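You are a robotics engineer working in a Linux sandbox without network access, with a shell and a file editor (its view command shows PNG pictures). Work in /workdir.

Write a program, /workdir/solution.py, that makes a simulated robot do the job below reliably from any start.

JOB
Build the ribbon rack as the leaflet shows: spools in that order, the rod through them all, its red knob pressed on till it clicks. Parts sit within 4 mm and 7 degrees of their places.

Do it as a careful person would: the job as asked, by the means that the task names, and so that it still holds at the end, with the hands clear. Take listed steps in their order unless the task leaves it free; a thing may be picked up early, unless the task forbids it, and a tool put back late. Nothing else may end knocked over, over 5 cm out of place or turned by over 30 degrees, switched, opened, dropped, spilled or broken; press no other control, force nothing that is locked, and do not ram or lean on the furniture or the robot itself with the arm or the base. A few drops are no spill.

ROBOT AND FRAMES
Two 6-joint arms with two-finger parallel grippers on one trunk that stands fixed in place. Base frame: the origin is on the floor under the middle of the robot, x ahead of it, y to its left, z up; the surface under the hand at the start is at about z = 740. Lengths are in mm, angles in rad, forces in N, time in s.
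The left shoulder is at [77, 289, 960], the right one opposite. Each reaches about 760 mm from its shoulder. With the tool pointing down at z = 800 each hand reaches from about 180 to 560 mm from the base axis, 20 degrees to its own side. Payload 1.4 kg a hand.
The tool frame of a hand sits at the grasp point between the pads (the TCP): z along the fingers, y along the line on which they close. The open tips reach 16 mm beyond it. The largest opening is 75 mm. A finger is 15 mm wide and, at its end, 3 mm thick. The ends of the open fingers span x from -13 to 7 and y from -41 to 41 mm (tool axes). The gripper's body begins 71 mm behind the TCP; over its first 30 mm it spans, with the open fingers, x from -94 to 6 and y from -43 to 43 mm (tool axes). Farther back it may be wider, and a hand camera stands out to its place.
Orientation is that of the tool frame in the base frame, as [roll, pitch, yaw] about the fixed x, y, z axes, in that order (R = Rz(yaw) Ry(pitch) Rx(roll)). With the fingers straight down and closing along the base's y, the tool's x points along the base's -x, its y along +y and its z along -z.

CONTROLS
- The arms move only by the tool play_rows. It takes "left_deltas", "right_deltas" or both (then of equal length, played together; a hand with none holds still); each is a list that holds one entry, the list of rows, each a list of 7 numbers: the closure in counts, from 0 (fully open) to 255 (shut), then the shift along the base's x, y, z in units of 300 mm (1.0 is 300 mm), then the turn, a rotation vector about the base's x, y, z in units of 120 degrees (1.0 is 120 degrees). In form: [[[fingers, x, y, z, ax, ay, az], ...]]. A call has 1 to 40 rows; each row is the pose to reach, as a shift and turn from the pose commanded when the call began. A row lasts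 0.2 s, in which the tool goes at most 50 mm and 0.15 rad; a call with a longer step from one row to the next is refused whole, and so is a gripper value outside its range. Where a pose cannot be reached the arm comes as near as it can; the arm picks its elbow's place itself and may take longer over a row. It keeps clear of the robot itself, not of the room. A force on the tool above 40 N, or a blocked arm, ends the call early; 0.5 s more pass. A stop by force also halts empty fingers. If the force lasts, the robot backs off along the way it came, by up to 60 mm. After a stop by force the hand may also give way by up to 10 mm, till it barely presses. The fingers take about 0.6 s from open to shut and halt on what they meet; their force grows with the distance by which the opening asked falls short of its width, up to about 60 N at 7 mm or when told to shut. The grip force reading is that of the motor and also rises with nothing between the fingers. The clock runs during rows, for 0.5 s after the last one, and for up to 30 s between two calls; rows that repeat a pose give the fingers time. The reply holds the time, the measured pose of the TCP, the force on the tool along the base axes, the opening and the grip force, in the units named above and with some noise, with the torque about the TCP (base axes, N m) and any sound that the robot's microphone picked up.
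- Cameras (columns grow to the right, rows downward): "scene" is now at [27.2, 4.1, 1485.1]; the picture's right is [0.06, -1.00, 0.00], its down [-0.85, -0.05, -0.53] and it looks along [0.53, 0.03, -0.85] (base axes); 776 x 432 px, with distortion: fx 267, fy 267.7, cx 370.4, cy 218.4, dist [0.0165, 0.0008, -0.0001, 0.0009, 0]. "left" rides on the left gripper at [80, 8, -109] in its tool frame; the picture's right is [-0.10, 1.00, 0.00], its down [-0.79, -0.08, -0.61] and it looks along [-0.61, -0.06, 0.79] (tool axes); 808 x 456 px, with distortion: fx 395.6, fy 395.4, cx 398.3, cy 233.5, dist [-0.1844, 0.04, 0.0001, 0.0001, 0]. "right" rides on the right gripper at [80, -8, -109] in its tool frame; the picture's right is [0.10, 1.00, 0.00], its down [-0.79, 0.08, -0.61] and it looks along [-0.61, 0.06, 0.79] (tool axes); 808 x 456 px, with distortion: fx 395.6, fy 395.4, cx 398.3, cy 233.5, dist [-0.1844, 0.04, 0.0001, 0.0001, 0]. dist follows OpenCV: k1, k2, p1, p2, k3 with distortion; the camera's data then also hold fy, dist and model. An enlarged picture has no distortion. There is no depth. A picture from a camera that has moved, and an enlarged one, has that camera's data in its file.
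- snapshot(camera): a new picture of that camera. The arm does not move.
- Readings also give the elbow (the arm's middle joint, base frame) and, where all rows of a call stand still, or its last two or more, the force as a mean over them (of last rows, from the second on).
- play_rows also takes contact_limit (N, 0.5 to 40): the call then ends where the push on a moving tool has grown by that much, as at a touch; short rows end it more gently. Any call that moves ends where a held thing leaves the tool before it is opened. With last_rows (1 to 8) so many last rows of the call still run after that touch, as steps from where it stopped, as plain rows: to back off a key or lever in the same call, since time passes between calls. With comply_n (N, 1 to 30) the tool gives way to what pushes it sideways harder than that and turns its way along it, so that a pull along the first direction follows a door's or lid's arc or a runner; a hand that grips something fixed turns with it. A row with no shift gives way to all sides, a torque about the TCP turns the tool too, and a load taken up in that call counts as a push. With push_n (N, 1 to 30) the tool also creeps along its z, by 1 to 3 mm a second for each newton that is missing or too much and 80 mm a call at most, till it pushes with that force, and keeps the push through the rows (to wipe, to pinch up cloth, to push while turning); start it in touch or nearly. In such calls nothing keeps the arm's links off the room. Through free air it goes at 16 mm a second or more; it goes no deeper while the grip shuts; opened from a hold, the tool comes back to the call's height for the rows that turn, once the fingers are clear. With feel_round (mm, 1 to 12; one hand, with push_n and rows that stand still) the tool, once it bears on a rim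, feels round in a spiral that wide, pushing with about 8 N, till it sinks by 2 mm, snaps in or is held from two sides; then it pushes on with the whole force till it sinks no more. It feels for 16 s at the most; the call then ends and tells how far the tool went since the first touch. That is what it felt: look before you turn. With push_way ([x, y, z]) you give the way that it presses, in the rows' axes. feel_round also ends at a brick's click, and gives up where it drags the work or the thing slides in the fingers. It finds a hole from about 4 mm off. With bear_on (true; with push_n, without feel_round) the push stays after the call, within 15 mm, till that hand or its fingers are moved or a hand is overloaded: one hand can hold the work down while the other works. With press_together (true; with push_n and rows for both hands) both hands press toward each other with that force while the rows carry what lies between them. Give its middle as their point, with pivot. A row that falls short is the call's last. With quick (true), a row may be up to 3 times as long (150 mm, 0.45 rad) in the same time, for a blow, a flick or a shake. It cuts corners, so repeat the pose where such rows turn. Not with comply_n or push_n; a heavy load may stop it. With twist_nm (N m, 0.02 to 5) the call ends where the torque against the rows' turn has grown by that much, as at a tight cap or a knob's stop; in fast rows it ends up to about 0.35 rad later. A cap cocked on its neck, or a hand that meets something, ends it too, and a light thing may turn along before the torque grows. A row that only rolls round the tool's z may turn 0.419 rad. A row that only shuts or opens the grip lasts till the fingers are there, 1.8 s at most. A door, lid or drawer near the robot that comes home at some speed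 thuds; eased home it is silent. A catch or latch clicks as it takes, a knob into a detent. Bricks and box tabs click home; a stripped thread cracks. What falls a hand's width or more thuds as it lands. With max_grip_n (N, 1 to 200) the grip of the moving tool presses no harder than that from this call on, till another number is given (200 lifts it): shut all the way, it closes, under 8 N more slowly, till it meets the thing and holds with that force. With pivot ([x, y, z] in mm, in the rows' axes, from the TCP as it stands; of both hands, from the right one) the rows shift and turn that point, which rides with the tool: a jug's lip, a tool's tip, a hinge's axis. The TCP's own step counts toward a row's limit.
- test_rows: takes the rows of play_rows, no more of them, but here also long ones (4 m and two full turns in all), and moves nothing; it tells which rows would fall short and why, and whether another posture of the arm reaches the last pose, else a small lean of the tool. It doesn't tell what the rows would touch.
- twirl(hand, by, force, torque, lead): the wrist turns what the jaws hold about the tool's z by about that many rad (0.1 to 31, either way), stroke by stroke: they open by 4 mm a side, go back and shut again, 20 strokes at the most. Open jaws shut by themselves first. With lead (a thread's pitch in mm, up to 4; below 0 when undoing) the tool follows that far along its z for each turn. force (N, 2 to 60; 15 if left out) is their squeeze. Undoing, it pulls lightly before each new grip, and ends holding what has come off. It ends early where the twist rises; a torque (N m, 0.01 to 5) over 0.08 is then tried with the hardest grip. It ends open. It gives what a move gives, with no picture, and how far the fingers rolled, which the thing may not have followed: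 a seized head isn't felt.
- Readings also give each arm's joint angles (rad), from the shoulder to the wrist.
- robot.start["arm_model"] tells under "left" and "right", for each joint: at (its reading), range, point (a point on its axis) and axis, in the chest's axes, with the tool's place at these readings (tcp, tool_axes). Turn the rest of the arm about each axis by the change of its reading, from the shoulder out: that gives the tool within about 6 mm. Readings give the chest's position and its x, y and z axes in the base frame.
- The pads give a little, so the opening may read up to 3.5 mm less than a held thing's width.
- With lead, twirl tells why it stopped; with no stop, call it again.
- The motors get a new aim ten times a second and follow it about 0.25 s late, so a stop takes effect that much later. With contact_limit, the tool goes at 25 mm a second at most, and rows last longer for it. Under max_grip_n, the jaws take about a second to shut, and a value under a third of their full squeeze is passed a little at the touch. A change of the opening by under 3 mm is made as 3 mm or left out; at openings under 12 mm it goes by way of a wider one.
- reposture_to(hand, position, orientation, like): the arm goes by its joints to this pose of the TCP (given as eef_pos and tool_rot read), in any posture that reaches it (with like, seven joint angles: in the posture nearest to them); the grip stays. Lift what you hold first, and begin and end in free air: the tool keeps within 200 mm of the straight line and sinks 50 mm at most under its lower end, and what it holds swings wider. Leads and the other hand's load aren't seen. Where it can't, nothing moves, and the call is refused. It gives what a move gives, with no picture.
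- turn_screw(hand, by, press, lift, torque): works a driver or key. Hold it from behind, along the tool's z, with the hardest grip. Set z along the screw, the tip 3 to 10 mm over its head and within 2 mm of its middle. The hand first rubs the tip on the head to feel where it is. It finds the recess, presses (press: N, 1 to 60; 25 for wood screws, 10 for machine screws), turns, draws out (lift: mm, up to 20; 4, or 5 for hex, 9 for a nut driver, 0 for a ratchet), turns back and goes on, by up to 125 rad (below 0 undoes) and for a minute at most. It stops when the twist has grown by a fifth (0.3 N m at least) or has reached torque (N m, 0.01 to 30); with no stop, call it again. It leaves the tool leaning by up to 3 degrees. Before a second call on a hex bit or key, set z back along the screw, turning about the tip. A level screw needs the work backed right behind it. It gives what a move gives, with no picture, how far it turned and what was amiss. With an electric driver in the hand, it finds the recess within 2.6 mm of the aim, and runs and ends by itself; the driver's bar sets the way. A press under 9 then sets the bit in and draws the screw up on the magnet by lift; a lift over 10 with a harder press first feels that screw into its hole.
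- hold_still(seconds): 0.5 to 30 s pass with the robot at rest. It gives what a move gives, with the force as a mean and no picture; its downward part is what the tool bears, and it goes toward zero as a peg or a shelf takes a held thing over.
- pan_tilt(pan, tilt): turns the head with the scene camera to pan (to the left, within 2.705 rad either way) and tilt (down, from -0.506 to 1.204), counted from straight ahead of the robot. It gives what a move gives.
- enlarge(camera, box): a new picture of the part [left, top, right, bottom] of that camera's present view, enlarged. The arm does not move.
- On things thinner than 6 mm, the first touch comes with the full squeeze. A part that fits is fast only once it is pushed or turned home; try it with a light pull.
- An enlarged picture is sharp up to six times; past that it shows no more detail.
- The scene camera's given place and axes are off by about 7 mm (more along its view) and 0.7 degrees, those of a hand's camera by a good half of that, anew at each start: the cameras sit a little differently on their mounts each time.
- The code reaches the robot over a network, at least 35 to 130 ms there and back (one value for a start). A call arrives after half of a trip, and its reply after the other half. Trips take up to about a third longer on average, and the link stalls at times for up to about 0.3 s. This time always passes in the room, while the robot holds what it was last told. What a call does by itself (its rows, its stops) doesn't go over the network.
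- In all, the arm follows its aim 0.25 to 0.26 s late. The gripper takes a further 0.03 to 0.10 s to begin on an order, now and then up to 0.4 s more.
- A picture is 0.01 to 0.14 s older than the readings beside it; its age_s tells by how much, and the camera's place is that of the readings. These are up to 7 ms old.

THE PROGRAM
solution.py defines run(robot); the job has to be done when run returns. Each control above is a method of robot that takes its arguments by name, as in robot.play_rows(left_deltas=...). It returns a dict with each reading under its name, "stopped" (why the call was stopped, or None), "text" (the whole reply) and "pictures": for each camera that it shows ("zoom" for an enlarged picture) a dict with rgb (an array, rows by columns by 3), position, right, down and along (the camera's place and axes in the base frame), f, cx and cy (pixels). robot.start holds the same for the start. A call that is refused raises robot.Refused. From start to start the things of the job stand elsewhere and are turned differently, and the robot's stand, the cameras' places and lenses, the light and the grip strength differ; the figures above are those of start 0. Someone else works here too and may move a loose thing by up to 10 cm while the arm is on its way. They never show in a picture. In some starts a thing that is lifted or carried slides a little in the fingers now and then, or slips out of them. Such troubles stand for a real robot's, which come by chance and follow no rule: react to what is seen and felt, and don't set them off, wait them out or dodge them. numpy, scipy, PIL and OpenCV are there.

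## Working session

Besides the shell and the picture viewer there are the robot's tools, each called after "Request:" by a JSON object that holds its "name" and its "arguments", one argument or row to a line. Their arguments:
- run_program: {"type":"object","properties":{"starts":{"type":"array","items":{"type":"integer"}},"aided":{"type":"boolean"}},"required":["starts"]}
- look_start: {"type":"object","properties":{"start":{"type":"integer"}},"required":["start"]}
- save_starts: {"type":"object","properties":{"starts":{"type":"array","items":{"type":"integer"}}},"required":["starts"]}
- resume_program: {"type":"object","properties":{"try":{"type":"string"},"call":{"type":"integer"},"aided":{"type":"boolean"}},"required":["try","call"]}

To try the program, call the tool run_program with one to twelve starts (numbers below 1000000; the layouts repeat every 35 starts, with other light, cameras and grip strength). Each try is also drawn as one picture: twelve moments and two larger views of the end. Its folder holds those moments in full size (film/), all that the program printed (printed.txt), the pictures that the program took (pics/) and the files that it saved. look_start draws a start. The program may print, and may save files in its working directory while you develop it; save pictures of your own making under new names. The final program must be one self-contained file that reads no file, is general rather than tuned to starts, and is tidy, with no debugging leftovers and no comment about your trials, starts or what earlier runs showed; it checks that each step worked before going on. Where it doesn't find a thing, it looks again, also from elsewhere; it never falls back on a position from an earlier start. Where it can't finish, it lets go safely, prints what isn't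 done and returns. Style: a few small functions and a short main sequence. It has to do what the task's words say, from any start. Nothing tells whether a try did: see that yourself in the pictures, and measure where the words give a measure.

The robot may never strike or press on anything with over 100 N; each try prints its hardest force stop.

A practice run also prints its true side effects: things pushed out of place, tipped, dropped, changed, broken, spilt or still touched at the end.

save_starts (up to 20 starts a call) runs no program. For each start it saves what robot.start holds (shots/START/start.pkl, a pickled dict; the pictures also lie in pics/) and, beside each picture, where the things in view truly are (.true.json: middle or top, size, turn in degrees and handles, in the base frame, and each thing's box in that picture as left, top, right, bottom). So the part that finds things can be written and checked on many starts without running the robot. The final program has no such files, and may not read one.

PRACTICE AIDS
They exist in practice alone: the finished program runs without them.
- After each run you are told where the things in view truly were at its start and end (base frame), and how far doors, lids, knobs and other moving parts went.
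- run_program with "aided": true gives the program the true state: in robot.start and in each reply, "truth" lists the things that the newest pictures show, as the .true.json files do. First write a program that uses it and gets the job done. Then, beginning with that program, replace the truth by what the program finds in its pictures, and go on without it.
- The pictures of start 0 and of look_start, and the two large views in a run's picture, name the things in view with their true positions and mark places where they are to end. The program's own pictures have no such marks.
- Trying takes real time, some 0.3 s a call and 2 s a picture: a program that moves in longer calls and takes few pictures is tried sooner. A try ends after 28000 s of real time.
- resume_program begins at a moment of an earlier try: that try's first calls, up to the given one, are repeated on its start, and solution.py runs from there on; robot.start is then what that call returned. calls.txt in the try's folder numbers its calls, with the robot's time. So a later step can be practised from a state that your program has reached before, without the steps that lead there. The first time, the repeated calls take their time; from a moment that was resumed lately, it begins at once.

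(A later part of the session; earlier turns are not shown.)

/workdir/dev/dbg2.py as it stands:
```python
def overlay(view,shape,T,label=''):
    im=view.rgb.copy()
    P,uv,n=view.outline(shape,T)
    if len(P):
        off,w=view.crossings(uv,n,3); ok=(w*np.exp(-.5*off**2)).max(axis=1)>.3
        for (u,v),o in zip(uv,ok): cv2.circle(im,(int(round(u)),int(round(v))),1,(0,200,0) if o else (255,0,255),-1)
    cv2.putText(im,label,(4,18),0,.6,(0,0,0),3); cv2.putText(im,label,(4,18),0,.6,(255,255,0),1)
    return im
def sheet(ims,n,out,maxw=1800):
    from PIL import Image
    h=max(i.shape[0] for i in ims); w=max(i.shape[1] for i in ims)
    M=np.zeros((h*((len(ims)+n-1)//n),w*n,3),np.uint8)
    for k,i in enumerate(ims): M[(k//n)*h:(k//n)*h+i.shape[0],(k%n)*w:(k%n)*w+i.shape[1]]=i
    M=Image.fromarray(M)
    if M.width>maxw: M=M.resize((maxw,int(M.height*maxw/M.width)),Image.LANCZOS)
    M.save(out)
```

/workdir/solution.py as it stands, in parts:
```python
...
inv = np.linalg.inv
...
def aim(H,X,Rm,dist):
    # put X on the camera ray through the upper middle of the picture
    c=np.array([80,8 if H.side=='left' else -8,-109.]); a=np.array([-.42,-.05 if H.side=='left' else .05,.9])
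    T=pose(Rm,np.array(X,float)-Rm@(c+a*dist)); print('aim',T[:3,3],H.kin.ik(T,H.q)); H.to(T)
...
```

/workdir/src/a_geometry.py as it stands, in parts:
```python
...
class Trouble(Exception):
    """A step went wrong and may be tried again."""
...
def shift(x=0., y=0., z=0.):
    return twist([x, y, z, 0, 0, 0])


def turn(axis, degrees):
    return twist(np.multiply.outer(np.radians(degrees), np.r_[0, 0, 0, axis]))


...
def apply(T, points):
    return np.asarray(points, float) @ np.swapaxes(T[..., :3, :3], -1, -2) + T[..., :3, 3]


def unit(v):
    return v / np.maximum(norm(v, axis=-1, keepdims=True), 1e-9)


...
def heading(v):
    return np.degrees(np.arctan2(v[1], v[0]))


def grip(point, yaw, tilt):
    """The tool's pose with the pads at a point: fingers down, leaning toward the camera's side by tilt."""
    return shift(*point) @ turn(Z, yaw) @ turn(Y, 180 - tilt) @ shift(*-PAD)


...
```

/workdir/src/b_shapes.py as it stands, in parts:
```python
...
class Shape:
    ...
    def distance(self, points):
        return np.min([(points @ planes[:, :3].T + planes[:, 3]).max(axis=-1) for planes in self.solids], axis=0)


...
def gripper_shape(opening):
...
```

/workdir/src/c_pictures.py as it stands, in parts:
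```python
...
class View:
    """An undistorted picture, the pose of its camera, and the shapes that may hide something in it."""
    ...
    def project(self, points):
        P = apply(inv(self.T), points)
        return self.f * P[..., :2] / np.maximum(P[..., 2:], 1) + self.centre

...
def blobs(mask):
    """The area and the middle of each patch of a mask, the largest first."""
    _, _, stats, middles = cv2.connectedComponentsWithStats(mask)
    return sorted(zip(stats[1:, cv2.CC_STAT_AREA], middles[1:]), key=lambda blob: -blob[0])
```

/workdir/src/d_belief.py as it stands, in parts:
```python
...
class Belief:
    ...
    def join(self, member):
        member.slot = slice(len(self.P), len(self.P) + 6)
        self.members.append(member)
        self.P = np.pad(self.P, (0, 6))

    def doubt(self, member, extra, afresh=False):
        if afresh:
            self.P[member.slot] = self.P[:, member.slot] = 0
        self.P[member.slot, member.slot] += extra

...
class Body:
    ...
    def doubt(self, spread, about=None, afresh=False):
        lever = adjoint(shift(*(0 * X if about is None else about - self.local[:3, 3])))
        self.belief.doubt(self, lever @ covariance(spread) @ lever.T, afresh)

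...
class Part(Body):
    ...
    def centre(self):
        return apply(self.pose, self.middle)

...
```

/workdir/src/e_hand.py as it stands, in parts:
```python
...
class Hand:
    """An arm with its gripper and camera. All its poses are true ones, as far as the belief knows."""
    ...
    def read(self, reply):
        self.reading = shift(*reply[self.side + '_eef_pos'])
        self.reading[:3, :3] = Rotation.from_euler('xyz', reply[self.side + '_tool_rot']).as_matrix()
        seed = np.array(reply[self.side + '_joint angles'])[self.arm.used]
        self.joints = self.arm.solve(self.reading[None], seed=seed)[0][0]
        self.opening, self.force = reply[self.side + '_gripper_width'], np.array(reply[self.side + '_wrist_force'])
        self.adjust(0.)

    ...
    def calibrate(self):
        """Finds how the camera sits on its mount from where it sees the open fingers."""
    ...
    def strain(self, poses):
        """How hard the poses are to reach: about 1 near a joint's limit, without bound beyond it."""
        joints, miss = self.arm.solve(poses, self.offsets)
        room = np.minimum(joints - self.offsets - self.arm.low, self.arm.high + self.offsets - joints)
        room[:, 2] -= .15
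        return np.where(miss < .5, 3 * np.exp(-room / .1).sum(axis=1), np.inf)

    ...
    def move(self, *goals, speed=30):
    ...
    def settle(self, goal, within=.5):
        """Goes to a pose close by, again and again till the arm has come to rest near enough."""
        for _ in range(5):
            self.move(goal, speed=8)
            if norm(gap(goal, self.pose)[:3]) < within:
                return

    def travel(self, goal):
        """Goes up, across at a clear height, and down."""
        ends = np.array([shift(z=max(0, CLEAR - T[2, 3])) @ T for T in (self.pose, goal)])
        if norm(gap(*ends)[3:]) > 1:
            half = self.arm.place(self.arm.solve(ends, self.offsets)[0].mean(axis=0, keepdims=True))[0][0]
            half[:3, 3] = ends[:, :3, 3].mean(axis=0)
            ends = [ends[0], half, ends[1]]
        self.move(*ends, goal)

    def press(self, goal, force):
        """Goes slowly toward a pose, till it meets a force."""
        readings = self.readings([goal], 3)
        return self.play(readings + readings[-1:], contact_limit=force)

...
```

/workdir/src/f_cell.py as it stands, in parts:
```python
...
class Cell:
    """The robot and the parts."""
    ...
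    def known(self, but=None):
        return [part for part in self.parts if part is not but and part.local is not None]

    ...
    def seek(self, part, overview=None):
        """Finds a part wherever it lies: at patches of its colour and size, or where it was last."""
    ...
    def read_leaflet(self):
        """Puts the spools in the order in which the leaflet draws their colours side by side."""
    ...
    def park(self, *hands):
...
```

```bash
cd /workdir; cat dev/e7.py dev/base0.py pm.py mont.py tab.py; ls runs; ls shots/0 shots/0/pics; cat shots/0/pics/*scene.true.json | head -c 3000
```

```text
def run(robot):
    L,Rr=Hand(robot,'left'),Hand(robot,'right')
    L.to(pose(Rz(20)@DOWN,[250,490,990])); Rr.to(pose(Rz(-20)@DOWN,[250,-490,990]))
    robot.pan_tilt(pan=0.,tilt=1.0)
    p=snap(robot,'scene'); PICS['raw']=p
    def px(X):
        d=np.array(X,float)-p['position']; z=d@p['along']
        return np.array([p['cx']+p['f']*(d@p['right'])/z,p['cy']+p['f']*(d@p['down'])/z]),z
    uv=np.array([px([x,y,740])[0] for x in (200,720) for y in (-500,600)])
    PICS['all']=snap(robot,'scene',np.clip([*uv.min(0),*uv.max(0)],0,[776,432,776,432]))
    T=robot.snapshot(camera='scene')['truth']; PICS['truth']=T
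    for i,t in enumerate(T):
        if any(k in t['name'] for k in('base','red ribbon','teal','end','wooden')):
            c,z=px(t['centre']); h=max(36,p['f']*(110 if 'base' in t['name'] else 85)/z); w=h*1.78
            PICS['t%d'%i]=snap(robot,'scene',[c[0]-w,c[1]-h,c[0]+w,c[1]+h])
    tr=[t for t in T if 'tray' in t['name']]; c=np.mean([t['centre'] for t in tr],0)+[340,0,90]
    c,z=px(c); h=p['f']*170/z; w=h*1.78
    PICS['leaf']=snap(robot,'scene',np.clip([c[0]-w,c[1]-h,c[0]+w,c[1]+h],0,[776,432,776,432]))
    pickle.dump(PICS,open('pics.pkl','wb'))
import pickle, cv2
np.set_printoptions(precision=2,suppress=True,linewidth=160)
DOWN=np.diag([-1.,1,-1])
def Rx(d): return rotv([np.radians(d),0,0])
def Ry(d): return rotv([0,np.radians(d),0])
def Rz(d): return rotv([0,0,np.radians(d)])
def diff(A,B): return np.r_[A[:3,3]-B[:3,3], logr(A[:3,:3]@B[:3,:3].T)]
def dd(A,B):
    e=diff(A,B); e[3:]=np.degrees(e[3:]); return e
LOG=[]
class Hand:
    def __init__(s,robot,side):
        s.robot,s.side=robot,side; s.kin=Kin(robot.start,side); s.grip=0
        s.read(robot.start); s.cmd=s.T.copy()
    def read(s,r):
        s.r=r
        s.T=pose(Rot.from_euler('xyz',r[s.side+'_tool_rot']).as_matrix(),r[s.side+'_eef_pos'])
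        s.q=np.array(r[s.side+'_joint angles'])[J6]; s.F=np.array(r[s.side+'_wrist_force']); s.w=r[s.side+'_gripper_width']
    def rows(s,ds,**kw):
        rows=[[s.grip,*(np.array(d[:3])/300),*(np.array(d[3:])/np.radians(120))] for d in ds]
        r=s.robot.play_rows(**{s.side+'_deltas':[[list(map(float,x)) for x in rows]]},**kw)
        d=np.array(ds[-1],float); s.cmd=pose(rotv(d[3:])@s.cmd[:3,:3],s.cmd[:3,3]+d[:3])
        s.read(r)
        LOG.append((s.side,s.cmd.copy(),{k:v for k,v in r.items() if k!='pictures'}))
        if r['stopped']: print('STOP',r['text'])
        return r
    def to(s,T,step=35,hold=1,**kw):
        d=diff(T,s.cmd); n=int(max(np.linalg.norm(d[:3])/step,np.linalg.norm(d[3:])/.12))+1
        return s.rows([d*(i+1)/n for i in range(n)]+[d]*hold,**kw)
    def by(s,d,**kw):
        d=np.array(d,float); return s.to(pose(rotv(d[3:])@s.cmd[:3,:3],s.cmd[:3,3]+d[:3]),**kw)
def snap(robot,cam,box=None):
    if box is None: return robot.snapshot(camera=cam)['pictures'][cam]
    return robot.enlarge(camera=cam,box=list(map(int,box)))['pictures']['zoom']
def truth(r,name): return [t for t in r['truth'] if name in t['name']]
PICS={}
def gripto(H,w,**kw):
    H.grip=float(np.clip(255*(1-w/75),0,255)); r=H.rows([np.zeros(6)]*3,**kw); print('grip',w,H.w,r[H.side+'_grip_force'])
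def aim(H,X,Rm,dist):
    # put X on the camera ray through the upper middle of the picture
    c=np.array([80,8 if H.side=='left' else -8,-109.]); a=np.array([-.42,-.05 if H.side=='left' else .05,.9])
    T=pose(Rm,np.array(X,float)-Rm@(c+a*dist)); print('aim',T[:3,3],H.kin.ik(T,H.q)); H.to(T)
def zoomat(robot,cam,X,halfmm,name):
    p=snap(robot,cam); PICS[name]=p
    d=np.array(X,float)-p['position']; z=d@p['along']
    u=p['cx']+p['f']*(d@p['right'])/z; v=p['cy']+p['f']*(d@p['down'])/z; h=max(38,p['f']*halfmm/z); w=h*808/456
    H,W=p['rgb'].shape[:2]; u=np.clip(u,w,W-w); v=np.clip(v,h,H-h)
    PICS[name+'z']=snap(robot,'%s'%cam,[u-w,v-h,u+w,v+h])
def save():
    pickle.dump(PICS,open('pics.pkl','wb')); pickle.dump(LOG,open('log.pkl','wb'))
import sys,pickle
from PIL import Image, ImageDraw
import numpy as np
P=pickle.load(open(sys.argv[1]+'/pics.pkl','rb')); out=sys.argv[2]; n=int(sys.argv[3]); names=sys.argv[4:]
if not names: print(list(P)); sys.exit()
w,h=808,456
M=Image.new('RGB',(w*n,h*((len(names)+n-1)//n)))
for k,nm in enumerate(names):
    i=Image.fromarray(P[nm]['rgb']); ImageDraw.Draw(i).text((4,4),nm,fill=(255,0,255)); M.paste(i,((k%n)*w,(k//n)*h))
if M.width>1800: M=M.resize((1800,int(M.height*1800/M.width)),Image.LANCZOS)
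M.save(out)
import sys
from PIL import Image, ImageDraw
out=sys.argv[1]; n=int(sys.argv[2]); fs=sys.argv[3:]
ims=[Image.open(f).convert('RGB') for f in fs]
w=max(i.width for i in ims); h=max(i.height for i in ims)
M=Image.new('RGB',(w*n,h*((len(ims)+n-1)//n)))
for k,i in enumerate(ims):
    ImageDraw.Draw(i).text((4,4),'/'.join(fs[k].split('/')[-3:]),fill=(255,255,0))
    M.paste(i,((k%n)*w,(k//n)*h))
if M.width>1900: M=M.resize((1900,int(M.height*1900/M.width)),Image.LANCZOS)
M.save(out)
import json,pickle,glob
for s in range(35):
    T={}
    for c in ['scene','left','right']:
        for t in json.load(open(f'shots/{s}/pics/000_{c}.true.json'))['things']:
            T[(t['name'],tuple(t['centre']))]=t
    d=pickle.load(open(f'shots/{s}/start.pkl','rb'))
    print('==',s,'f',d['pictures']['scene']['f'],d['pictures']['scene']['rgb'].shape,d['pictures']['left']['f'],d['pictures']['left']['rgb'].shape,d['left_eef_pos'],d['right_eef_pos'],d['chest position'])
    print('   '+'; '.join(f"{k[0].replace('ribbon ','')} {[int(x) for x in t['centre']]} {t['yaw']:.0f}"+(f" {[int(x) for x in t['size']]}" if s<3 else '') for k,t in T.items()))
002_start1
004_start2
005_start2
006_start22
007_start22
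008_start22
009_start22
010_start22
011_start10
011_start17
011_start8
012_start11
012_start12
012_start19
012_start2
012_start20
012_start24
012_start30
012_start33
shots/0:
pics
start.pkl

shots/0/pics:
000_left.json
000_left.png
000_left.true.json
000_right.json
000_right.png
000_right.true.json
000_scene.json
000_scene.png
000_scene.true.json
{"time_s": 0.0, "things": [{"name": "ribbon rack base", "centre": [451.0, -31.0, 759.0], "size": [170.0, 88.0, 39.0], "yaw": -150.0, "tilt": 0, "foot_top_z": [740.0, 779.0], "box": [361, 201, 411, 256]}, {"name": "red ribbon spool", "centre": [429.0, 216.0, 773.0], "size": [54.0, 54.0, 24.0], "yaw": -6.0, "tilt": 90, "foot_top_z": [746.0, 801.0], "box": [299, 218, 310, 234]}, {"name": "yellow ribbon spool", "centre": [310.0, 329.0, 773.0], "size": [54.0, 54.0, 24.0], "yaw": -6.0, "tilt": 90, "foot_top_z": [746.0, 801.0], "box": [251, 249, 268, 269]}, {"name": "teal ribbon spool", "centre": [439.0, 315.0, 773.0], "size": [54.0, 54.0, 24.0], "yaw": -6.0, "tilt": 90, "foot_top_z": [746.0, 801.0], "box": [268, 212, 283, 230]}, {"name": "purple ribbon spool", "centre": [300.0, 230.0, 773.0], "size": [54.0, 54.0, 24.0], "yaw": -6.0, "tilt": 90, "foot_top_z": [746.0, 801.0], "box": [285, 254, 301, 275]}, {"name": "white rack end", "centre": [464.0, -261.0, 781.0], "size": [8.0, 56.0, 70.0], "yaw": -104.0, "tilt": 0, "foot_top_z": [746.0, 816.0], "box": [455, 213, 465, 234]}, {"name": "white rack end", "centre": [450.0, -319.0, 781.0], "size": [8.0, 56.0, 70.0], "yaw": -104.0, "tilt": 0, "foot_top_z": [746.0, 816.0], "box": [474, 218, 484, 239]}, {"name": "wooden ribbon rod", "centre": [315.0, -281.0, 760.0], "size": [22.0, 22.0, 158.0], "yaw": -100.0, "tilt": 90, "foot_top_z": [749.0, 771.0], "box": [443, 260, 499, 281]}, {"name": "red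 end knob", "centre": [388.0, -366.0, 754.0], "size": [22.0, 22.0, 17.0], "yaw": -104.0, "tilt": 0, "foot_top_z": [746.0, 763.0], "box": [490, 246, 499, 255]}, {"name": "ribbon rod tray", "centre": [384.0, -298.0, 748.0], "size": [240.0, 300.0, 17.0], "yaw": -104.0, "tilt": 0, "foot_top_z": [740.0, 757.0], "box": [424, 203, 514, 312]}, {"name": "ribbon spool tray", "centre": [369.0, 273.0, 749.0], "size": [240.0, 300.0, 18.0], "yaw": -96.0, "tilt": 0, "foot_top_z": [740.0, 758.0], "box": [227, 200, 335, 301]}, {"name": "roller handle", "centre": [590.0, -261.0, 765.0], "size": [194.0, 32.0, 49.0], "yaw": -90.0, "tilt": 0, "foot_top_z": [740.0, 789.0], "box": [424, 187, 465, 200]}, {"name": "iron type holder", "centre": [590.0, 240.0, 750.0], "size": [211.0, 84.0, 21.0], "yaw": -90.0, "tilt": 0, "foot_top_z": [740.0, 761.0], "box": [277, 178, 305, 200]}]}
```

View /workdir/start0/pics/000_scene.png

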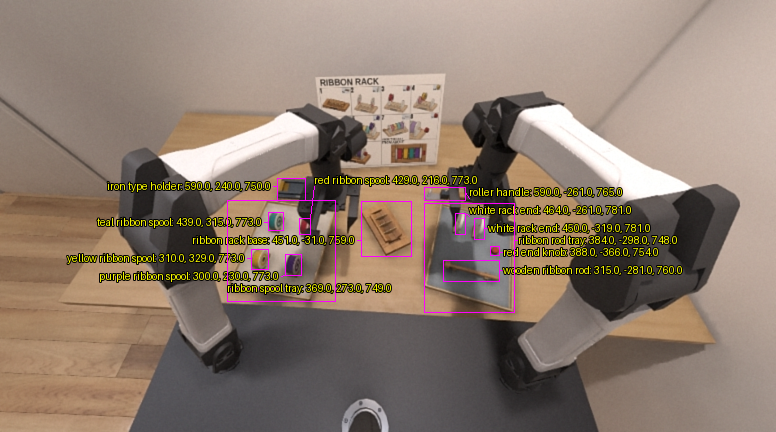

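```bash
cd /workdir; python3 pm.py runs/012_start2 /tmp/a.png 2 all leaf t0 t3; python3 tab.py | grep -v '^==' | cut -c1-420 | head -12
```

```text
   rack base [451, -31, 759] -150 [170, 88, 39]; red spool [429, 216, 773] -6 [54, 54, 24]; yellow spool [310, 329, 773] -6 [54, 54, 24]; teal spool [439, 315, 773] -6 [54, 54, 24]; purple spool [300, 230, 773] -6 [54, 54, 24]; white rack end [464, -261, 781] -104 [8, 56, 70]; white rack end [450, -319, 781] -104 [8, 56, 70]; wooden rod [315, -281, 760] -100 [22, 22, 158]; red end knob [388, -366, 754] -104 [22, 22, 
   rack base [441, 114, 759] -41 [170, 88, 39]; red spool [435, 385, 773] 5 [54, 54, 24]; yellow spool [297, 474, 773] 5 [54, 54, 24]; teal spool [427, 484, 773] 5 [54, 54, 24]; purple spool [305, 374, 773] 5 [54, 54, 24]; white rack end [461, -95, 781] -84 [8, 56, 70]; white rack end [467, -155, 781] -84 [8, 56, 70]; wooden rod [328, -164, 760] -81 [22, 22, 158]; red end knob [424, -220, 754] -84 [22, 22, 17]; rod t
   rack base [554, -60, 759] -158 [170, 88, 39]; red spool [568, 232, 773] 4 [54, 54, 24]; yellow spool [432, 323, 773] 4 [54, 54, 24]; teal spool [561, 332, 773] 4 [54, 54, 24]; purple spool [438, 223, 773] 4 [54, 54, 24]; white rack end [598, -234, 781] -95 [8, 56, 70]; white rack end [593, -294, 781] -95 [8, 56, 70]; wooden rod [454, -276, 760] -92 [22, 22, 158]; red end knob [538, -349, 754] -95 [22, 22, 17]; spo
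   rack base [401, 58, 759] 110; red spool [410, 273, 773] -2; yellow spool [284, 378, 773] -2; teal spool [414, 373, 773] -2; purple spool [280, 278, 773] -2; white rack end [428, -212, 781] -86; white rack end [433, -271, 781] -86; wooden rod [293, -277, 760] -82; red end knob [388, -335, 754] -86; spool tray [347, 326, 749] -92; rod tray [363, -272, 748] -86; iron type holder [590, 290, 750] -90
   rack base [452, 99, 759] 7; red spool [467, 321, 773] 0; yellow spool [336, 420, 773] 0; teal spool [466, 421, 773] 0; purple spool [337, 320, 773] 0; white rack end [477, -175, 781] -84; white rack end [483, -235, 781] -84; wooden rod [343, -244, 760] -81; red end knob [439, -299, 754] -84; rod tray [413, -237, 748] -84; spool tray [401, 370, 749] -90; roller handle [640, -161, 765] -90
   rack base [558, 28, 759] 60; red spool [586, 231, 773] 4; yellow spool [450, 321, 773] 4; teal spool [579, 331, 773] 4; purple spool [457, 222, 773] 4; white rack end [587, -192, 781] -98; white rack end [579, -252, 781] -98; wooden rod [441, -228, 760] -94; red end knob [522, -305, 754] -98; spool tray [518, 276, 749] -86; rod tray [510, -238, 748] -98
   rack base [477, 141, 759] 160; red spool [484, 338, 773] -4; yellow spool [361, 446, 773] -4; teal spool [490, 438, 773] -4; purple spool [354, 346, 773] -4; white rack end [473, -112, 781] -77; white rack end [487, -170, 781] -77; wooden rod [349, -197, 760] -74; red end knob [452, -240, 754] -77; rod tray [417, -181, 748] -77; spool tray [422, 392, 749] -94; roller handle [640, -161, 765] -90; iron type holder [
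   rack base [489, 58, 759] 65; red spool [463, 252, 773] 0; yellow spool [333, 351, 773] 0; teal spool [463, 352, 773] 0; purple spool [333, 251, 773] 0; white rack end [492, -227, 781] -95; white rack end [487, -287, 781] -95; wooden rod [348, -269, 760] -92; red end knob [432, -342, 754] -95; spool tray [398, 302, 749] -90; rod tray [418, -276, 748] -95; iron type holder [640, 290, 750] -90
   rack base [506, 45, 759] 142; red spool [538, 260, 773] 1; yellow spool [406, 357, 773] 1; teal spool [536, 360, 773] 1; purple spool [408, 257, 773] 1; white rack end [563, -189, 781] -88; white rack end [566, -249, 781] -88; wooden rod [426, -250, 760] -84; red end knob [519, -311, 754] -88; spool tray [472, 308, 749] -89; rod tray [496, -247, 748] -88
   rack base [437, 90, 759] -8; red spool [485, 273, 773] -4; yellow spool [362, 382, 773] -4; teal spool [492, 372, 773] -4; purple spool [355, 282, 773] -4; white rack end [505, -115, 781] -83; white rack end [512, -175, 781] -83; wooden rod [373, -187, 760] -80; red end knob [470, -240, 754] -83; spool tray [423, 327, 749] -94; rod tray [442, -178, 748] -83; iron type holder [640, 290, 750] -90
   rack base [464, 31, 759] 63; red spool [480, 233, 773] 5; yellow spool [342, 321, 773] 5; teal spool [471, 332, 773] 5; purple spool [350, 222, 773] 5; white rack end [496, -196, 781] -79; white rack end [508, -255, 781] -79; wooden rod [369, -277, 760] -76; red end knob [470, -323, 754] -79; spool tray [411, 277, 749] -85; rod tray [438, -263, 748] -79; iron type holder [640, 240, 750] -90
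   rack base [466, 34, 759] -165; red spool [505, 249, 773] -1; yellow spool [377, 351, 773] -1; teal spool [507, 349, 773] -1; purple spool [375, 251, 773] -1; white rack end [521, -189, 781] -81; white rack end [530, -248, 781] -81; wooden rod [391, -265, 760] -78; red end knob [491, -315, 754] -81; spool tray [441, 300, 749] -91; rod tray [461, -254, 748] -81
```

View /tmp/a.png

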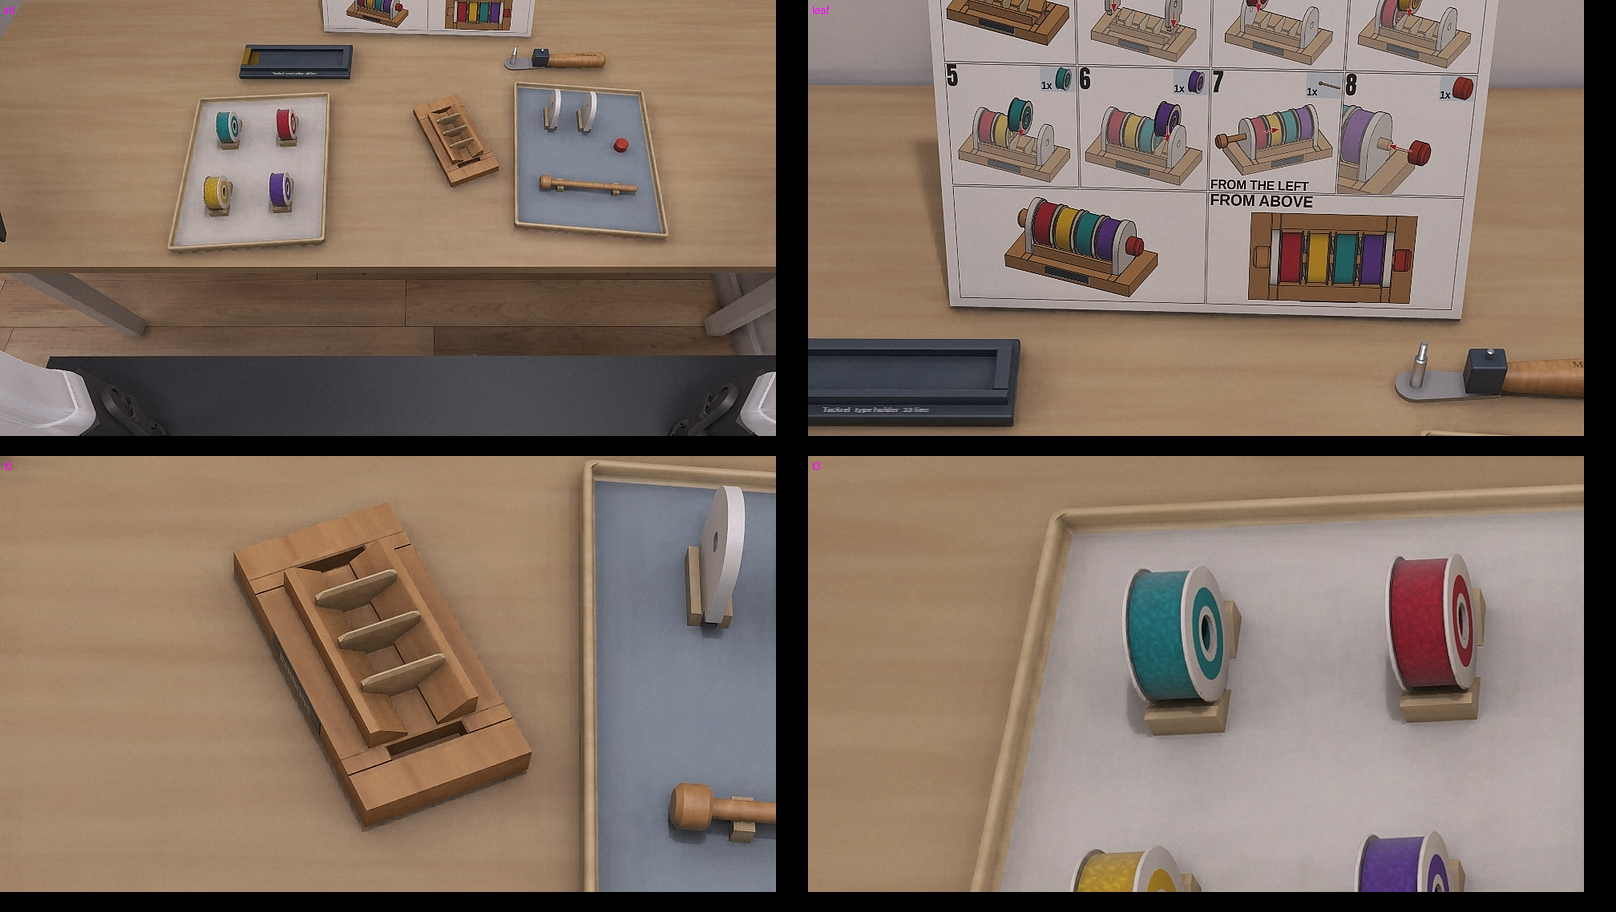

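```bash
cd /workdir; python3 - <<'E'
import re
p='src/c_pictures.py'; s=open(p).read()
s=s.replace('''    _, _, stats, middles = cv2.connectedComponentsWithStats(mask)
''','''    mask = cv2.morphologyEx(mask, cv2.MORPH_OPEN, np.ones((4, 4)))
    _, _, stats, middles = cv2.connectedComponentsWithStats(cv2.morphologyEx(mask, cv2.MORPH_CLOSE, np.ones((3, 3))))
''')
open(p,'w').write(s)
E
cat > src/g_handling.py <<'E'
# ---------------------------------------------------------------- picking and placing

SLIDE = (1.5, .3, 1.5, .7, 3, .7)         # how far a load may have slid in the fingers, in tool axes


def effort(cell, hand, poses, opening, but=None):
    """How hard the tool's poses are to reach and how near they come to things; without bound if they fail."""
    shape = gripper_shape(opening)
    points = np.vstack([shape.corners, shape.points[::6], box(range(-95, 8, 17), range(-56, 57, 16), (-60,)), (88, 0, -120)])
    radii = np.where(points[:, 0] > 50, 13, 0)
    cost = np.full(len(poses), np.inf)
    some = np.flatnonzero(poses[:, 2, 2] < -.5)
    if len(some):
        world = apply(poses[some, None], points[:, None])[:, :, 0]
        room = (world[..., 2] - radii)[:, points[:, 2] < -20].min(axis=1) - RIM
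        for other, T in [(part.shape, part.pose) for part in cell.known(but) if part.parent is not hand] + cell.holders:
            room = np.minimum(room, (other.distance(apply(inv(T), world)) - radii).min(axis=1))
        cost[some] = np.where(room > 1, 5 / room, np.inf) + hand.strain(poses[some]) + hand.strain(shift(z=60) @ poses[some])
    return cost


def choose(cell, hand, part, grips, opening, place=None, turns=None):
    """The easiest of the grips, for the pick and the place: its effort, the part's turn, and the grip."""
    turns = part.turns if turns is None else turns
    cost = effort(cell, hand, np.concatenate(part.pose @ turns[:, None] @ grips), opening, part).reshape(len(turns), -1)
    cost += np.linspace(0, 1, len(grips))
    if place is not None:
        cost += effort(cell, hand, place @ grips, opening, part)
    picks = part.pose @ turns[:, None] @ grips
    cost += 20 * abs(picks[..., 2, 1] - (0 if place is None else (place @ grips)[:, 2, 1]))
    i, k = np.unravel_index(cost.argmin(), cost.shape)
    return cost[i, k], turns[i], grips[k]


def confirm(cell, camera, part, reach=12):
    if not cell.look(camera, part, reach):
        raise Trouble(f'the {part.name} is not where it was expected')


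def fetch(cell, hand, part, choice, width, opening):
    """Goes to the part in stages, with a look at each, and grips it."""
    cost, symmetry, hold = choice
    if cost == np.inf:
        raise Trouble(f'the {part.name} is out of reach')
    part.local = part.local @ symmetry
    hand.jaws(opening)
    goal = part.pose @ hold
    hand.travel(shift(*90 * unit(Z - goal[:3, 2])) @ goal)
    part.doubt((6, 6, 0, 0, 0, 3))
    confirm(cell, hand, part, 25)
    hand.move(shift(z=35) @ part.pose @ hold)
    confirm(cell, hand, part)
    hand.settle(part.pose @ hold, 1)
    confirm(cell, hand, part)
    if norm(gap(part.pose @ hold, hand.pose)[:3]) > 1.2:
        hand.settle(part.pose @ hold, 1)
    hand.jaws(0)
    if not width - 4.5 < hand.opening < width + 2:
        hand.jaws(opening)
        raise Trouble(f'the grip on the {part.name} missed')
    part.put(hand, inv(hand.pose) @ part.pose, (1, 1, 1, 2, 2, 2), PAD)
    hand.load = part


def release(hand, opening, parent=None):
    part, pose = hand.load, hand.load.pose
    hand.load = None
    hand.jaws(opening)
    part.put(parent, pose if parent is None else inv(parent.pose) @ pose, (1, 1, 1, 2, 2, 2))


def carrying(hand, pose):
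    """The tool's pose that brings its load to a pose."""
    return pose @ inv(hand.load.local)


def line_up(cell, hand, place, cameras, within=.5):
    """Brings the load to a place in the rack's frame, looking at both till they agree."""
    for k in range(5):
        for camera in cameras:
            seen = [cell.look(camera, part) for part in (cell.base, hand.load)]
            if camera is hand and not all(seen):
                raise Trouble(f'the {hand.load.name} and the base are not both to be seen')
        error = gap(cell.base.pose @ place, hand.load.pose)
        if k and norm(error[:3]) < within and norm(error[3:]) < .02:
            return
        hand.settle(carrying(hand, cell.base.pose @ place), within)


def offset(cell, part, place):
    """How far a part is from its place in the rack, in the rack's axes."""
    return gap(inv(cell.base.pose) @ part.pose, place)


def watch(cell, hand, point, yaws, tilts, distance, aside=0):
    """Takes a hand to where its camera has a free view of the point."""
    poses = np.array([grip(point, yaw, tilt) @ shift(0, aside, -distance) for yaw in yaws for tilt in tilts])
    cost = effort(cell, hand, poses, 75) + np.linspace(0, 1, len(poses))
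    if cost.min() < np.inf:
        hand.travel(poses[cost.argmin()])
    return cost.min() < np.inf


E
cat > src/h_steps.py <<'E'
# ---------------------------------------------------------------- the steps

BASE_GRIPS = np.array([grip((0, 0, 25.5), yaw, tilt) for tilt in (0, 10, 20, -15, 30) for yaw in (0, 180)])
END_GRIPS = np.array([grip((0, 0, 9), 90, tilt) for tilt in (15, 25, 35, 5, 45)])
SPOOL_GRIPS = np.array([turn(X, lean) @ grip((0, 0, 1), 0, tilt) for lean in (0, 8, -8) for tilt in (15, 5, 25)])
SHAFT_GRIPS = np.array([grip((-58, 0, 0), yaw, tilt) for tilt in (30, 15, 0) for yaw in (180,)])
HEAD_GRIP = grip((-ROD - 10, 0, 0), 0, 42)
KNOB_GRIP = grip((11.6, 0, 0), 0, -42)


def find_parts(cell):
    cell.park()
    for hand in cell.hands:
        if not hand.calibrate():
            raise Trouble(f'the {hand.side} camera does not show the fingers')
    cell.head.aim(0., 1.)
    cell.read_leaflet()
    overview = cell.overview()
    for part in cell.parts:
        cell.seek(part, overview)


def label_votes(cell, camera):
    """Positive if the camera sees the label on the base's side of -y, or none on the other."""
    eye = apply(inv(cell.base.pose), camera.eye[:3, 3])
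    side = np.sign(eye[1])
    facing = (abs(eye[1]) - 44) / norm(eye)
    if facing < .2:
        return 0.
    middle, flanks = (apply(cell.base.pose, box(xs, (44 * side,), (7, 9, 11))) for xs in (range(-26, 27, 2), (-50, -45, -40, 40, 45, 50)))
    view = cell.view(camera, flanks, 10)
    redness = [np.median(view.colours(points)[:, 0]) + 1. for points in (middle, flanks)]
    return facing * side * np.clip(redness[0] / redness[1] - .72, -.2, .2)


def study_base(cell):
    """Looks at the base from several sides, which shows each arm's error and the label's side."""
    cell.park()
    cell.seek(cell.base)
    votes = label_votes(cell, cell.head)
    for hand, side in ((cell.right, 1), (cell.left, -1)):
        for yaw, tilt, aside in ((40, 25, 0), (65, 15, 70), (10, 30, -70)):
            if watch(cell, hand, cell.base.centre, side * (yaw + np.array([0, 15, -15])), tilt + np.arange(0, 25, 8), 170, side * aside):
                confirm(cell, hand, cell.base, 45)
                votes += label_votes(cell, hand)
        cell.park(hand)
    if abs(votes) < .05:
        raise Trouble('the label is not to be made out')
    if votes < 0:
        cell.base.local = cell.base.local @ turn(Z, 180)


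def end_place(side):
    return shift(side * SLOT, 0, AXIS)


def spool_place(k):
    return shift((k - 1.5) * PITCH, 0, AXIS)


def work_place(cell):
    """A free spot between the trays, label toward the robot, where both hands reach all of the rack."""
    view, colours = cell.overview()
    bare = cv2.morphologyEx(colours['table'] | colours['wood'], cv2.MORPH_CLOSE, np.ones((3, 3)))
    front = np.mean([spool.centre[0] for spool in cell.spools]) - 75
    spots = np.array([shift(x, y, TABLE) @ turn(Z, yaw) for x in np.arange(max(front, 380), max(front, 380) + 50, 20)
                      for y in range(-100, 170, 8) for yaw in (-90, -80, -70)])
    free = np.zeros(len(spots))
    for margin in range(12, 50, 4):
        footprint = box(np.linspace(-85 - margin, 85 + margin, 25), np.linspace(-44 - margin / 2, 44 + margin / 2, 9), (0,))
        u, v = np.clip(view.project(apply(spots[:, None], footprint[:, None])[:, :, 0]).astype(int), 0, view.size - 1).T
        free += bare[v, u].all(axis=0)
    spots, free = spots[free > 0], free[free > 0]
    if not len(spots):
        raise Trouble('there is no room for the rack')
    cost = 6 / free + .02 * abs(heading(spots[:, :2, 0].T) + 90)
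    for hand, poses in ((cell.right, end_place(-1) @ END_GRIPS), (cell.left, spool_place(3) @ SPOOL_GRIPS[:3]),
                        (cell.left, shift(-70, 0, AXIS) @ HEAD_GRIP[None]), (cell.right, shift(65, 0, AXIS) @ KNOB_GRIP[None])):
        poses = np.concatenate(spots[:, None] @ poses)
        cost += (hand.strain(poses) + hand.strain(shift(z=70) @ poses)).reshape(len(spots), -1).min(axis=1)
    if cost.min() == np.inf:
        raise Trouble('the free room is out of reach')
    return spots[cost.argmin()]


def set_base(cell):
    base, place = cell.base, work_place(cell)
    for _ in range(4):
        error = gap(place, base.pose)
        if norm(error[:2]) < 10 and abs(error[5]) < .07:
            return
        options = [(choose(cell, hand, base, BASE_GRIPS, 75, goal, np.eye(4)[None]), hand, goal, extra)
                   for hand in cell.hands for goal, extra in
                   ((place, 0), (shift(20) @ place @ turn(Z, 50), 8), (shift(20) @ place @ turn(Z, -50), 8))]
        choice, hand, goal, _ = min(options, key=lambda option: option[0][0] + option[3])
        fetch(cell, hand, base, choice, 57.5, 75)
        hand.move(shift(z=35) @ hand.pose, speed=12)
        hand.travel(carrying(hand, shift(z=35) @ goal), hand.pose[2, 3])
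        base.doubt(SLIDE, PAD)
        confirm(cell, hand, base)
        hand.move(carrying(hand, shift(z=6) @ goal), speed=12)
        hand.press(carrying(hand, shift(z=-2) @ goal), 10)
        release(hand, 75)
        base.put(None, goal, (3, 3, .3, .1, .1, 2))
        hand.move(shift(z=60) @ hand.pose)
        confirm(cell, hand, base)
        cell.park(hand)
        confirm(cell, cell.head, base)
    raise Trouble('the base does not stay where it is put')


def fit_end(cell, end, side):
    hand, other, place = cell.right, cell.left, end_place(side)
    cell.park(other)
    fetch(cell, hand, end, choose(cell, hand, end, END_GRIPS, 36, cell.base.pose @ place), 8, 36)
    cell.holders.append((end.shape, end.pose))
    hand.move(shift(z=25) @ hand.pose, speed=8)
    hand.travel(carrying(hand, cell.base.pose @ shift(z=40) @ place))
    yaw = heading(cell.base.pose[:2, 0])
    second = watch(cell, other, apply(cell.base.pose @ place, (0, 0, -20)), yaw + np.array([20, 35, 5]), (35, 25), 190)
    end.doubt(SLIDE, PAD)
    line_up(cell, hand, shift(z=16) @ place, [hand, other] if second else [hand])
    hand.press(carrying(hand, cell.base.pose @ shift(z=-3) @ place), 14)
    end.doubt(SLIDE, PAD)
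    for camera in cell.hands:
        cell.look(camera, cell.base)
        cell.look(camera, end)
    if offset(cell, end, place)[2] > 1.5:
        raise Trouble('the end did not go into its slot')
    release(hand, 30, cell.base)
    hand.move(shift(z=45) @ hand.pose, speed=12)
    confirm(cell, other, end)


def fit_spool(cell, spool, k):
    hand, place = cell.left, spool_place(k)
    cell.park(cell.right)
    fetch(cell, hand, spool, choose(cell, hand, spool, SPOOL_GRIPS, 70, cell.base.pose @ place), 53, 75)
    hand.move(shift(z=20) @ hand.pose, speed=10)
    hand.travel(carrying(hand, cell.base.pose @ shift(z=70) @ place))
    spool.doubt(SLIDE, PAD)
    inward = shift(-np.sign(k - 1.5) * (k == 0))
    line_up(cell, hand, shift(z=60) @ inward @ place, [hand, cell.head], 1)
    line_up(cell, hand, shift(z=24) @ place, [hand, cell.head], .7)
    hand.press(carrying(hand, cell.base.pose @ shift(z=-1) @ place), 10)
    cell.look(hand, cell.base)
    cell.look(hand, spool)
    if offset(cell, spool, place)[2] > 3:
        raise Trouble(f'the {spool.name} did not go into its pocket')
    release(hand, 68, cell.base)
    hand.move(shift(z=50) @ hand.pose, speed=12)
    confirm(cell, hand, spool)


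E
cat > src/z_main.py <<'E'
def run(robot):
    cell = Cell(robot)
    find_parts(cell)
    study_base(cell)
    set_base(cell)
    for end, side in zip(sorted(cell.ends, key=lambda end: -end.centre[1]), (1, -1)):
        fit_end(cell, end, side)
    for k, spool in enumerate(cell.spools):
        fit_spool(cell, spool, k)
    cell.park()
E
python3 - <<'E'
p='/workdir/src/e_hand.py'; s=open(p).read()
s=s.replace('''    def travel(self, goal):
        """Goes up, across at a clear height, and down."""
        ends = np.array([shift(z=max(0, CLEAR - T[2, 3])) @ T for T in (self.pose, goal)])''','''    def travel(self, goal, height=CLEAR):
        """Goes up, across at a clear height, and down."""
        ends = np.array([shift(z=max(0, height - T[2, 3])) @ T for T in (self.pose, goal)])''')
open(p,'w').write(s)
E
cat > dev/hooks.py <<'E'
# ======== development hooks
import pickle, traceback, os
np.set_printoptions(precision=1,suppress=True,linewidth=170)
DBG=dict(n=0,calls=0,t=0.,cell=None,truth=None,save=True,views={})
def _d(m): return np.r_[m[:3],np.degrees(m[3:])]
def log(*a): print(f"[{DBG['calls']} {DBG['t']:.0f}s]",*a)
class Spy:
    def __init__(s,r): s._r=r; s.start=r.start; s.Refused=r.Refused
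    def __getattr__(s,k):
        f=getattr(s._r,k)
        def g(**kw):
            r=f(**kw); DBG['calls']+=1; DBG['t']=r.get('time',DBG['t']) or DBG['t']
            if r.get('truth'): DBG['truth']=r['truth']
            if r.get('stopped'): log('   STOP',k,r['stopped'])
            for key in r:
                if 'sound' in key or 'heard' in key:
                    if r[key]: log('   SOUND',key,r[key])
            if k=='play_rows' and len([x for x in kw if 'deltas' not in x]): log('   call',{x:kw[x] for x in kw if 'deltas' not in x},'F',[r[h+'_wrist_force'] for h in('left','right') if h+'_deltas' in kw]); DBG['last']=r
            return r
        return g
_match=View.match
def match(s,shape,poses,doubt,reach):
    f=_match(s,shape,poses,doubt,reach); DBG['fit']=(s,shape,f,poses); return f
View.match=match
_look=Cell.look
def look(s,camera,part,reach=12,poses=None):
    before=inv(camera.eye)@part.pose; eye=camera.eye
    ok=_look(s,camera,part,reach,poses)
    v,shape,f,ps=DBG['fit']; DBG['n']+=1; cam=getattr(camera,'side','head')
    txt=f"{DBG['n']} {cam} {part.name} {'ok' if ok else 'FAIL'} {' '.join('%.2f'%x[0] for x in f[:3])}"
    log(' look',txt,_d(gap(f[0][1],f[0][3])) if f else '')
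    if DBG['save']:
        os.makedirs('looks',exist_ok=True)
        cv2.imwrite('looks/%03d.jpg'%DBG['n'],overlay(v,shape,f[0][1] if f else ps[0],txt)[...,::-1])
    return ok
Cell.look=look
def traced(name,show=None):
    f=globals()[name]
    def g(*a,**k):
        if not show: log('>>',name,*[getattr(x,'name',getattr(x,'side',x if isinstance(x,(int,float)) else '')) for x in a[1:]])
        r=f(*a,**k)
        if show: log('  =',name,show(r,*a))
        return r
    globals()[name]=g
for n in ('find_parts','study_base','set_base','fit_end','fit_spool','fetch','line_up','fit_rod','fit_knob','recover','take_rod','inspect'):
    if n in globals(): traced(n)
traced('offset',lambda r,*a:(a[1].name,_d(r)))
traced('label_votes',lambda r,*a:round(float(r),3))
traced('work_place',lambda r,*a:(r[:3,3],round(heading(r[:2,0]))))
traced('choose',lambda r,c,h,p,*a:(h.side,round(float(r[0]),2),'z',np.round((p.pose@r[1]@r[2])[:3,2]*10,0),'yaw',round(heading(-(p.pose@r[1]@r[2])[:2,0]))))
_jaws=Hand.jaws
def jaws(s,o,*a,**k):
    _jaws(s,o,*a,**k)
    if o==0: log('   grip',s.side,s.opening)
Hand.jaws=jaws
_ci=Cell.__init__
def ci(s,r): _ci(s,r); DBG['cell']=s
Cell.__init__=ci
_run=run
def run(robot):
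    try: _run(Spy(robot))
    except Exception: log(traceback.format_exc())
    c=DBG['cell']
    for h in c.hands: log('offsets',h.side,np.degrees(h.offsets))
    for p in c.known(): log(p.name,p.centre,round(heading(p.pose[:2,0])))
E
cat > build.sh <<'E'
#!/bin/bash
cd /workdir
if [ "$1" = final ]; then cat src/*.py > solution.py; else cat src/*.py dev/dbg2.py > solution.py; echo >> solution.py; cat dev/hooks.py "$@" >> solution.py; fi
python3 -m py_compile solution.py && wc -l solution.py
E
chmod +x build.sh; ./build.sh
cat > dev/fake.py <<'E'
import pickle,time,sys,glob
for f in sorted(glob.glob('/workdir/src/*.py')): exec(compile(open(f).read(),f,'exec'))
np.set_printoptions(precision=2,suppress=True,linewidth=170)
from PIL import Image
exec(open('/workdir/dev/dbg2.py').read())
E
python3 -c "exec(open('dev/fake.py').read())"
```

```text
1113 solution.py
```

Request:
{"name": "run_program", "arguments": {
  "starts": [0]
}}

```text
start 0: the program ran to its end; ended at 18 s after 24 calls; force stops 0; side effects: none; picture: runs/013_start0/film.png
truly, at the start (base frame, mm): ribbon rack base middle [451.0, -31.0, 759.0], turned -150.0 degrees; red ribbon spool middle [429.0, 216.0, 773.0], turned -6.0 degrees; yellow ribbon spool middle [310.0, 329.0, 773.0], turned -6.0 degrees; teal ribbon spool middle [439.0, 315.0, 773.0], turned -6.0 degrees; purple ribbon spool middle [300.0, 230.0, 773.0], turned -6.0 degrees; white rack end middle [464.0, -261.0, 781.0], turned -104.0 degrees; white rack end middle [450.0, -319.0, 781.0], turned -104.0 degrees; wooden ribbon rod middle [315.0, -281.0, 760.0], turned -100.0 degrees; red end knob middle [388.0, -366.0, 754.0], turned -104.0 degrees; ribbon rod tray middle [384.0, -298.0, 748.0], turned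 -104.0 degrees; ribbon spool tray middle [369.0, 273.0, 749.0], turned -96.0 degrees; roller handle middle [590.0, -261.0, 765.0], turned -90.0 degrees; iron type holder middle [590.0, 240.0, 750.0], turned -90.0 degrees
truly, at the end (base frame, mm): ribbon rack base middle [451.0, -31.0, 759.0], turned -150.0 degrees; red ribbon spool middle [429.0, 216.0, 773.0], turned -6.0 degrees; yellow ribbon spool middle [310.0, 329.0, 773.0], turned -6.0 degrees; teal ribbon spool middle [439.0, 315.0, 773.0], turned -6.0 degrees; purple ribbon spool middle [300.0, 230.0, 773.0], turned -6.0 degrees; white rack end middle [464.0, -261.0, 781.0], turned -104.0 degrees; white rack end middle [450.0, -319.0, 781.0], turned -104.0 degrees; wooden ribbon rod middle [315.0, -281.0, 760.0], turned -100.0 degrees; red end knob middle [388.0, -366.0, 754.0], turned -104.0 degrees; ribbon rod tray middle [384.0, -298.0, 748.0], turned -104.0 degrees; ribbon spool tray middle [369.0, 273.0, 749.0], turned -96.0 degrees
3 9s]  look 5 head teal spool ok 0.73 0.73 0.73 [ -2.1 -12.   -5.3   0.6  -0.1 -10.8]
[14 9s]  look 6 head purple spool ok 0.75 0.75 0.57 [-1.1 -8.  -5.6  0.5 -0.1  2.8]
[15 9s]  look 7 head end FAIL 0.40 0.37 0.36 [-19.1 -12.9  -2.1  -7.1   0.9  -0. ]
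[16 9s]  look 8 head end ok 0.81 0.50 0.39 [-5.5  5.3 -1.2 -0.2 -1.1 -2.4]
[17 9s]  look 9 head end FAIL 0.43 0.37 0.37 [-19.2 -13.   -1.7  -7.1   0.9   0.1]
[18 9s]  look 10 head end FAIL 0.21 0.21 0.18 [41.3 -5.2 -1.   0.  -8.3  2.3]
[19 9s]  look 11 head end ok 0.73 0.73 0.46 [-5.9  5.9 -1.6 -1.2 -2.4 -2.4]
[20 9s]  look 12 head rod ok 0.55 0.55 0.53 [-42.7   9.3   4.8   0.8  -0.2   5.5]
[21 9s]  look 13 head knob ok 0.75 0.65 0.49 [11.3 -7.5 -3.5  0.7  0.8  0. ]
[21 9s] >> study_base
[23 9s]  look 14 head base ok 0.78 0.78 0.78 [11.1  1.9  0.1  0.1  0.   1.7]
[24 9s]   = label_votes 0.003
[24 9s] Traceback (most recent call last):
  File "solution.py", line 1109, in run
    try: _run(Spy(robot))
         ~~~~^^^^^^^^^^^^
  File "solution.py", line 1025, in run
    study_base(cell)
    ~~~~~~~~~~^^^^^^
  File "solution.py", line 1089, in g
    r=f(*a,**k)
  File "solution.py", line 910, in study_base
    if watch(cell, hand, cell.base.centre, side * (yaw + np.array([0, 15, -15])), tilt + np.arange(0, 25, 8), 170, side * aside):
       ~~~~~^^^^^^^^^^^^^^^^^^^^^^^^^^^^^^^^^^^^^^^^^^^^^^^^^^^^^^^^^^^^^^^^^^^^^^^^^^^^^^^^^^^^^^^^^^^^^^^^^^^^^^^^^^^^^^^^^^^^
  File "solution.py", line 862, in watch
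    cost = effort(cell, hand, poses, 75) + np.linspace(0, 1, len(poses))
           ~~~~~~^^^^^^^^^^^^^^^^^^^^^^^
  File "solution.py", line 778, in effort
    world = apply(poses[some, None], points[:, None])[:, :, 0]
            ~~~~~^^^^^^^^^^^^^^^^^^^^^^^^^^^^^^^^^^^^
  File "solution.py", line 63, in apply
    return np.asarray(points, float) @ np.swapaxes(T[..., :3, :3], -1, -2) + T[..., :3, 3]
           ~~~~~~~~~~~~~~~~~~~~~~~~~~~~~~~~~~~~~~~~~~~~~~~~~~~~~~~~~~~~~~~~^~~~~~~~~~~~~~~
ValueError: operands could not be broadcast together with shapes (12,142,1,3) (12,1,3) 

[24 9s] offsets left [0. 0. 0. 0. 0. 0.]
[24 9s] offsets right [0. 0. 0. 0. 0. 0.]
[24 9s] base [461.1 -20.1 758. ] 31
[24 9s] red spool [439.9 227.6 768.7] 84
[24 9s] yellow spool [322.1 342.8 765.2] 84
[24 9s] teal spool [451.4 328.2 767.3] 84
[24 9s] purple spool [311.  241.7 766.8] 84
[24 9s] end [ 474.9 -249.3  779.1] 77
[24 9s] end [ 461.4 -307.9  778.7] 77
[24 9s] rod [ 534.7 -278.3  761.7] -103
[24 9s] knob [ 399.  -354.3  751.3] -36
```

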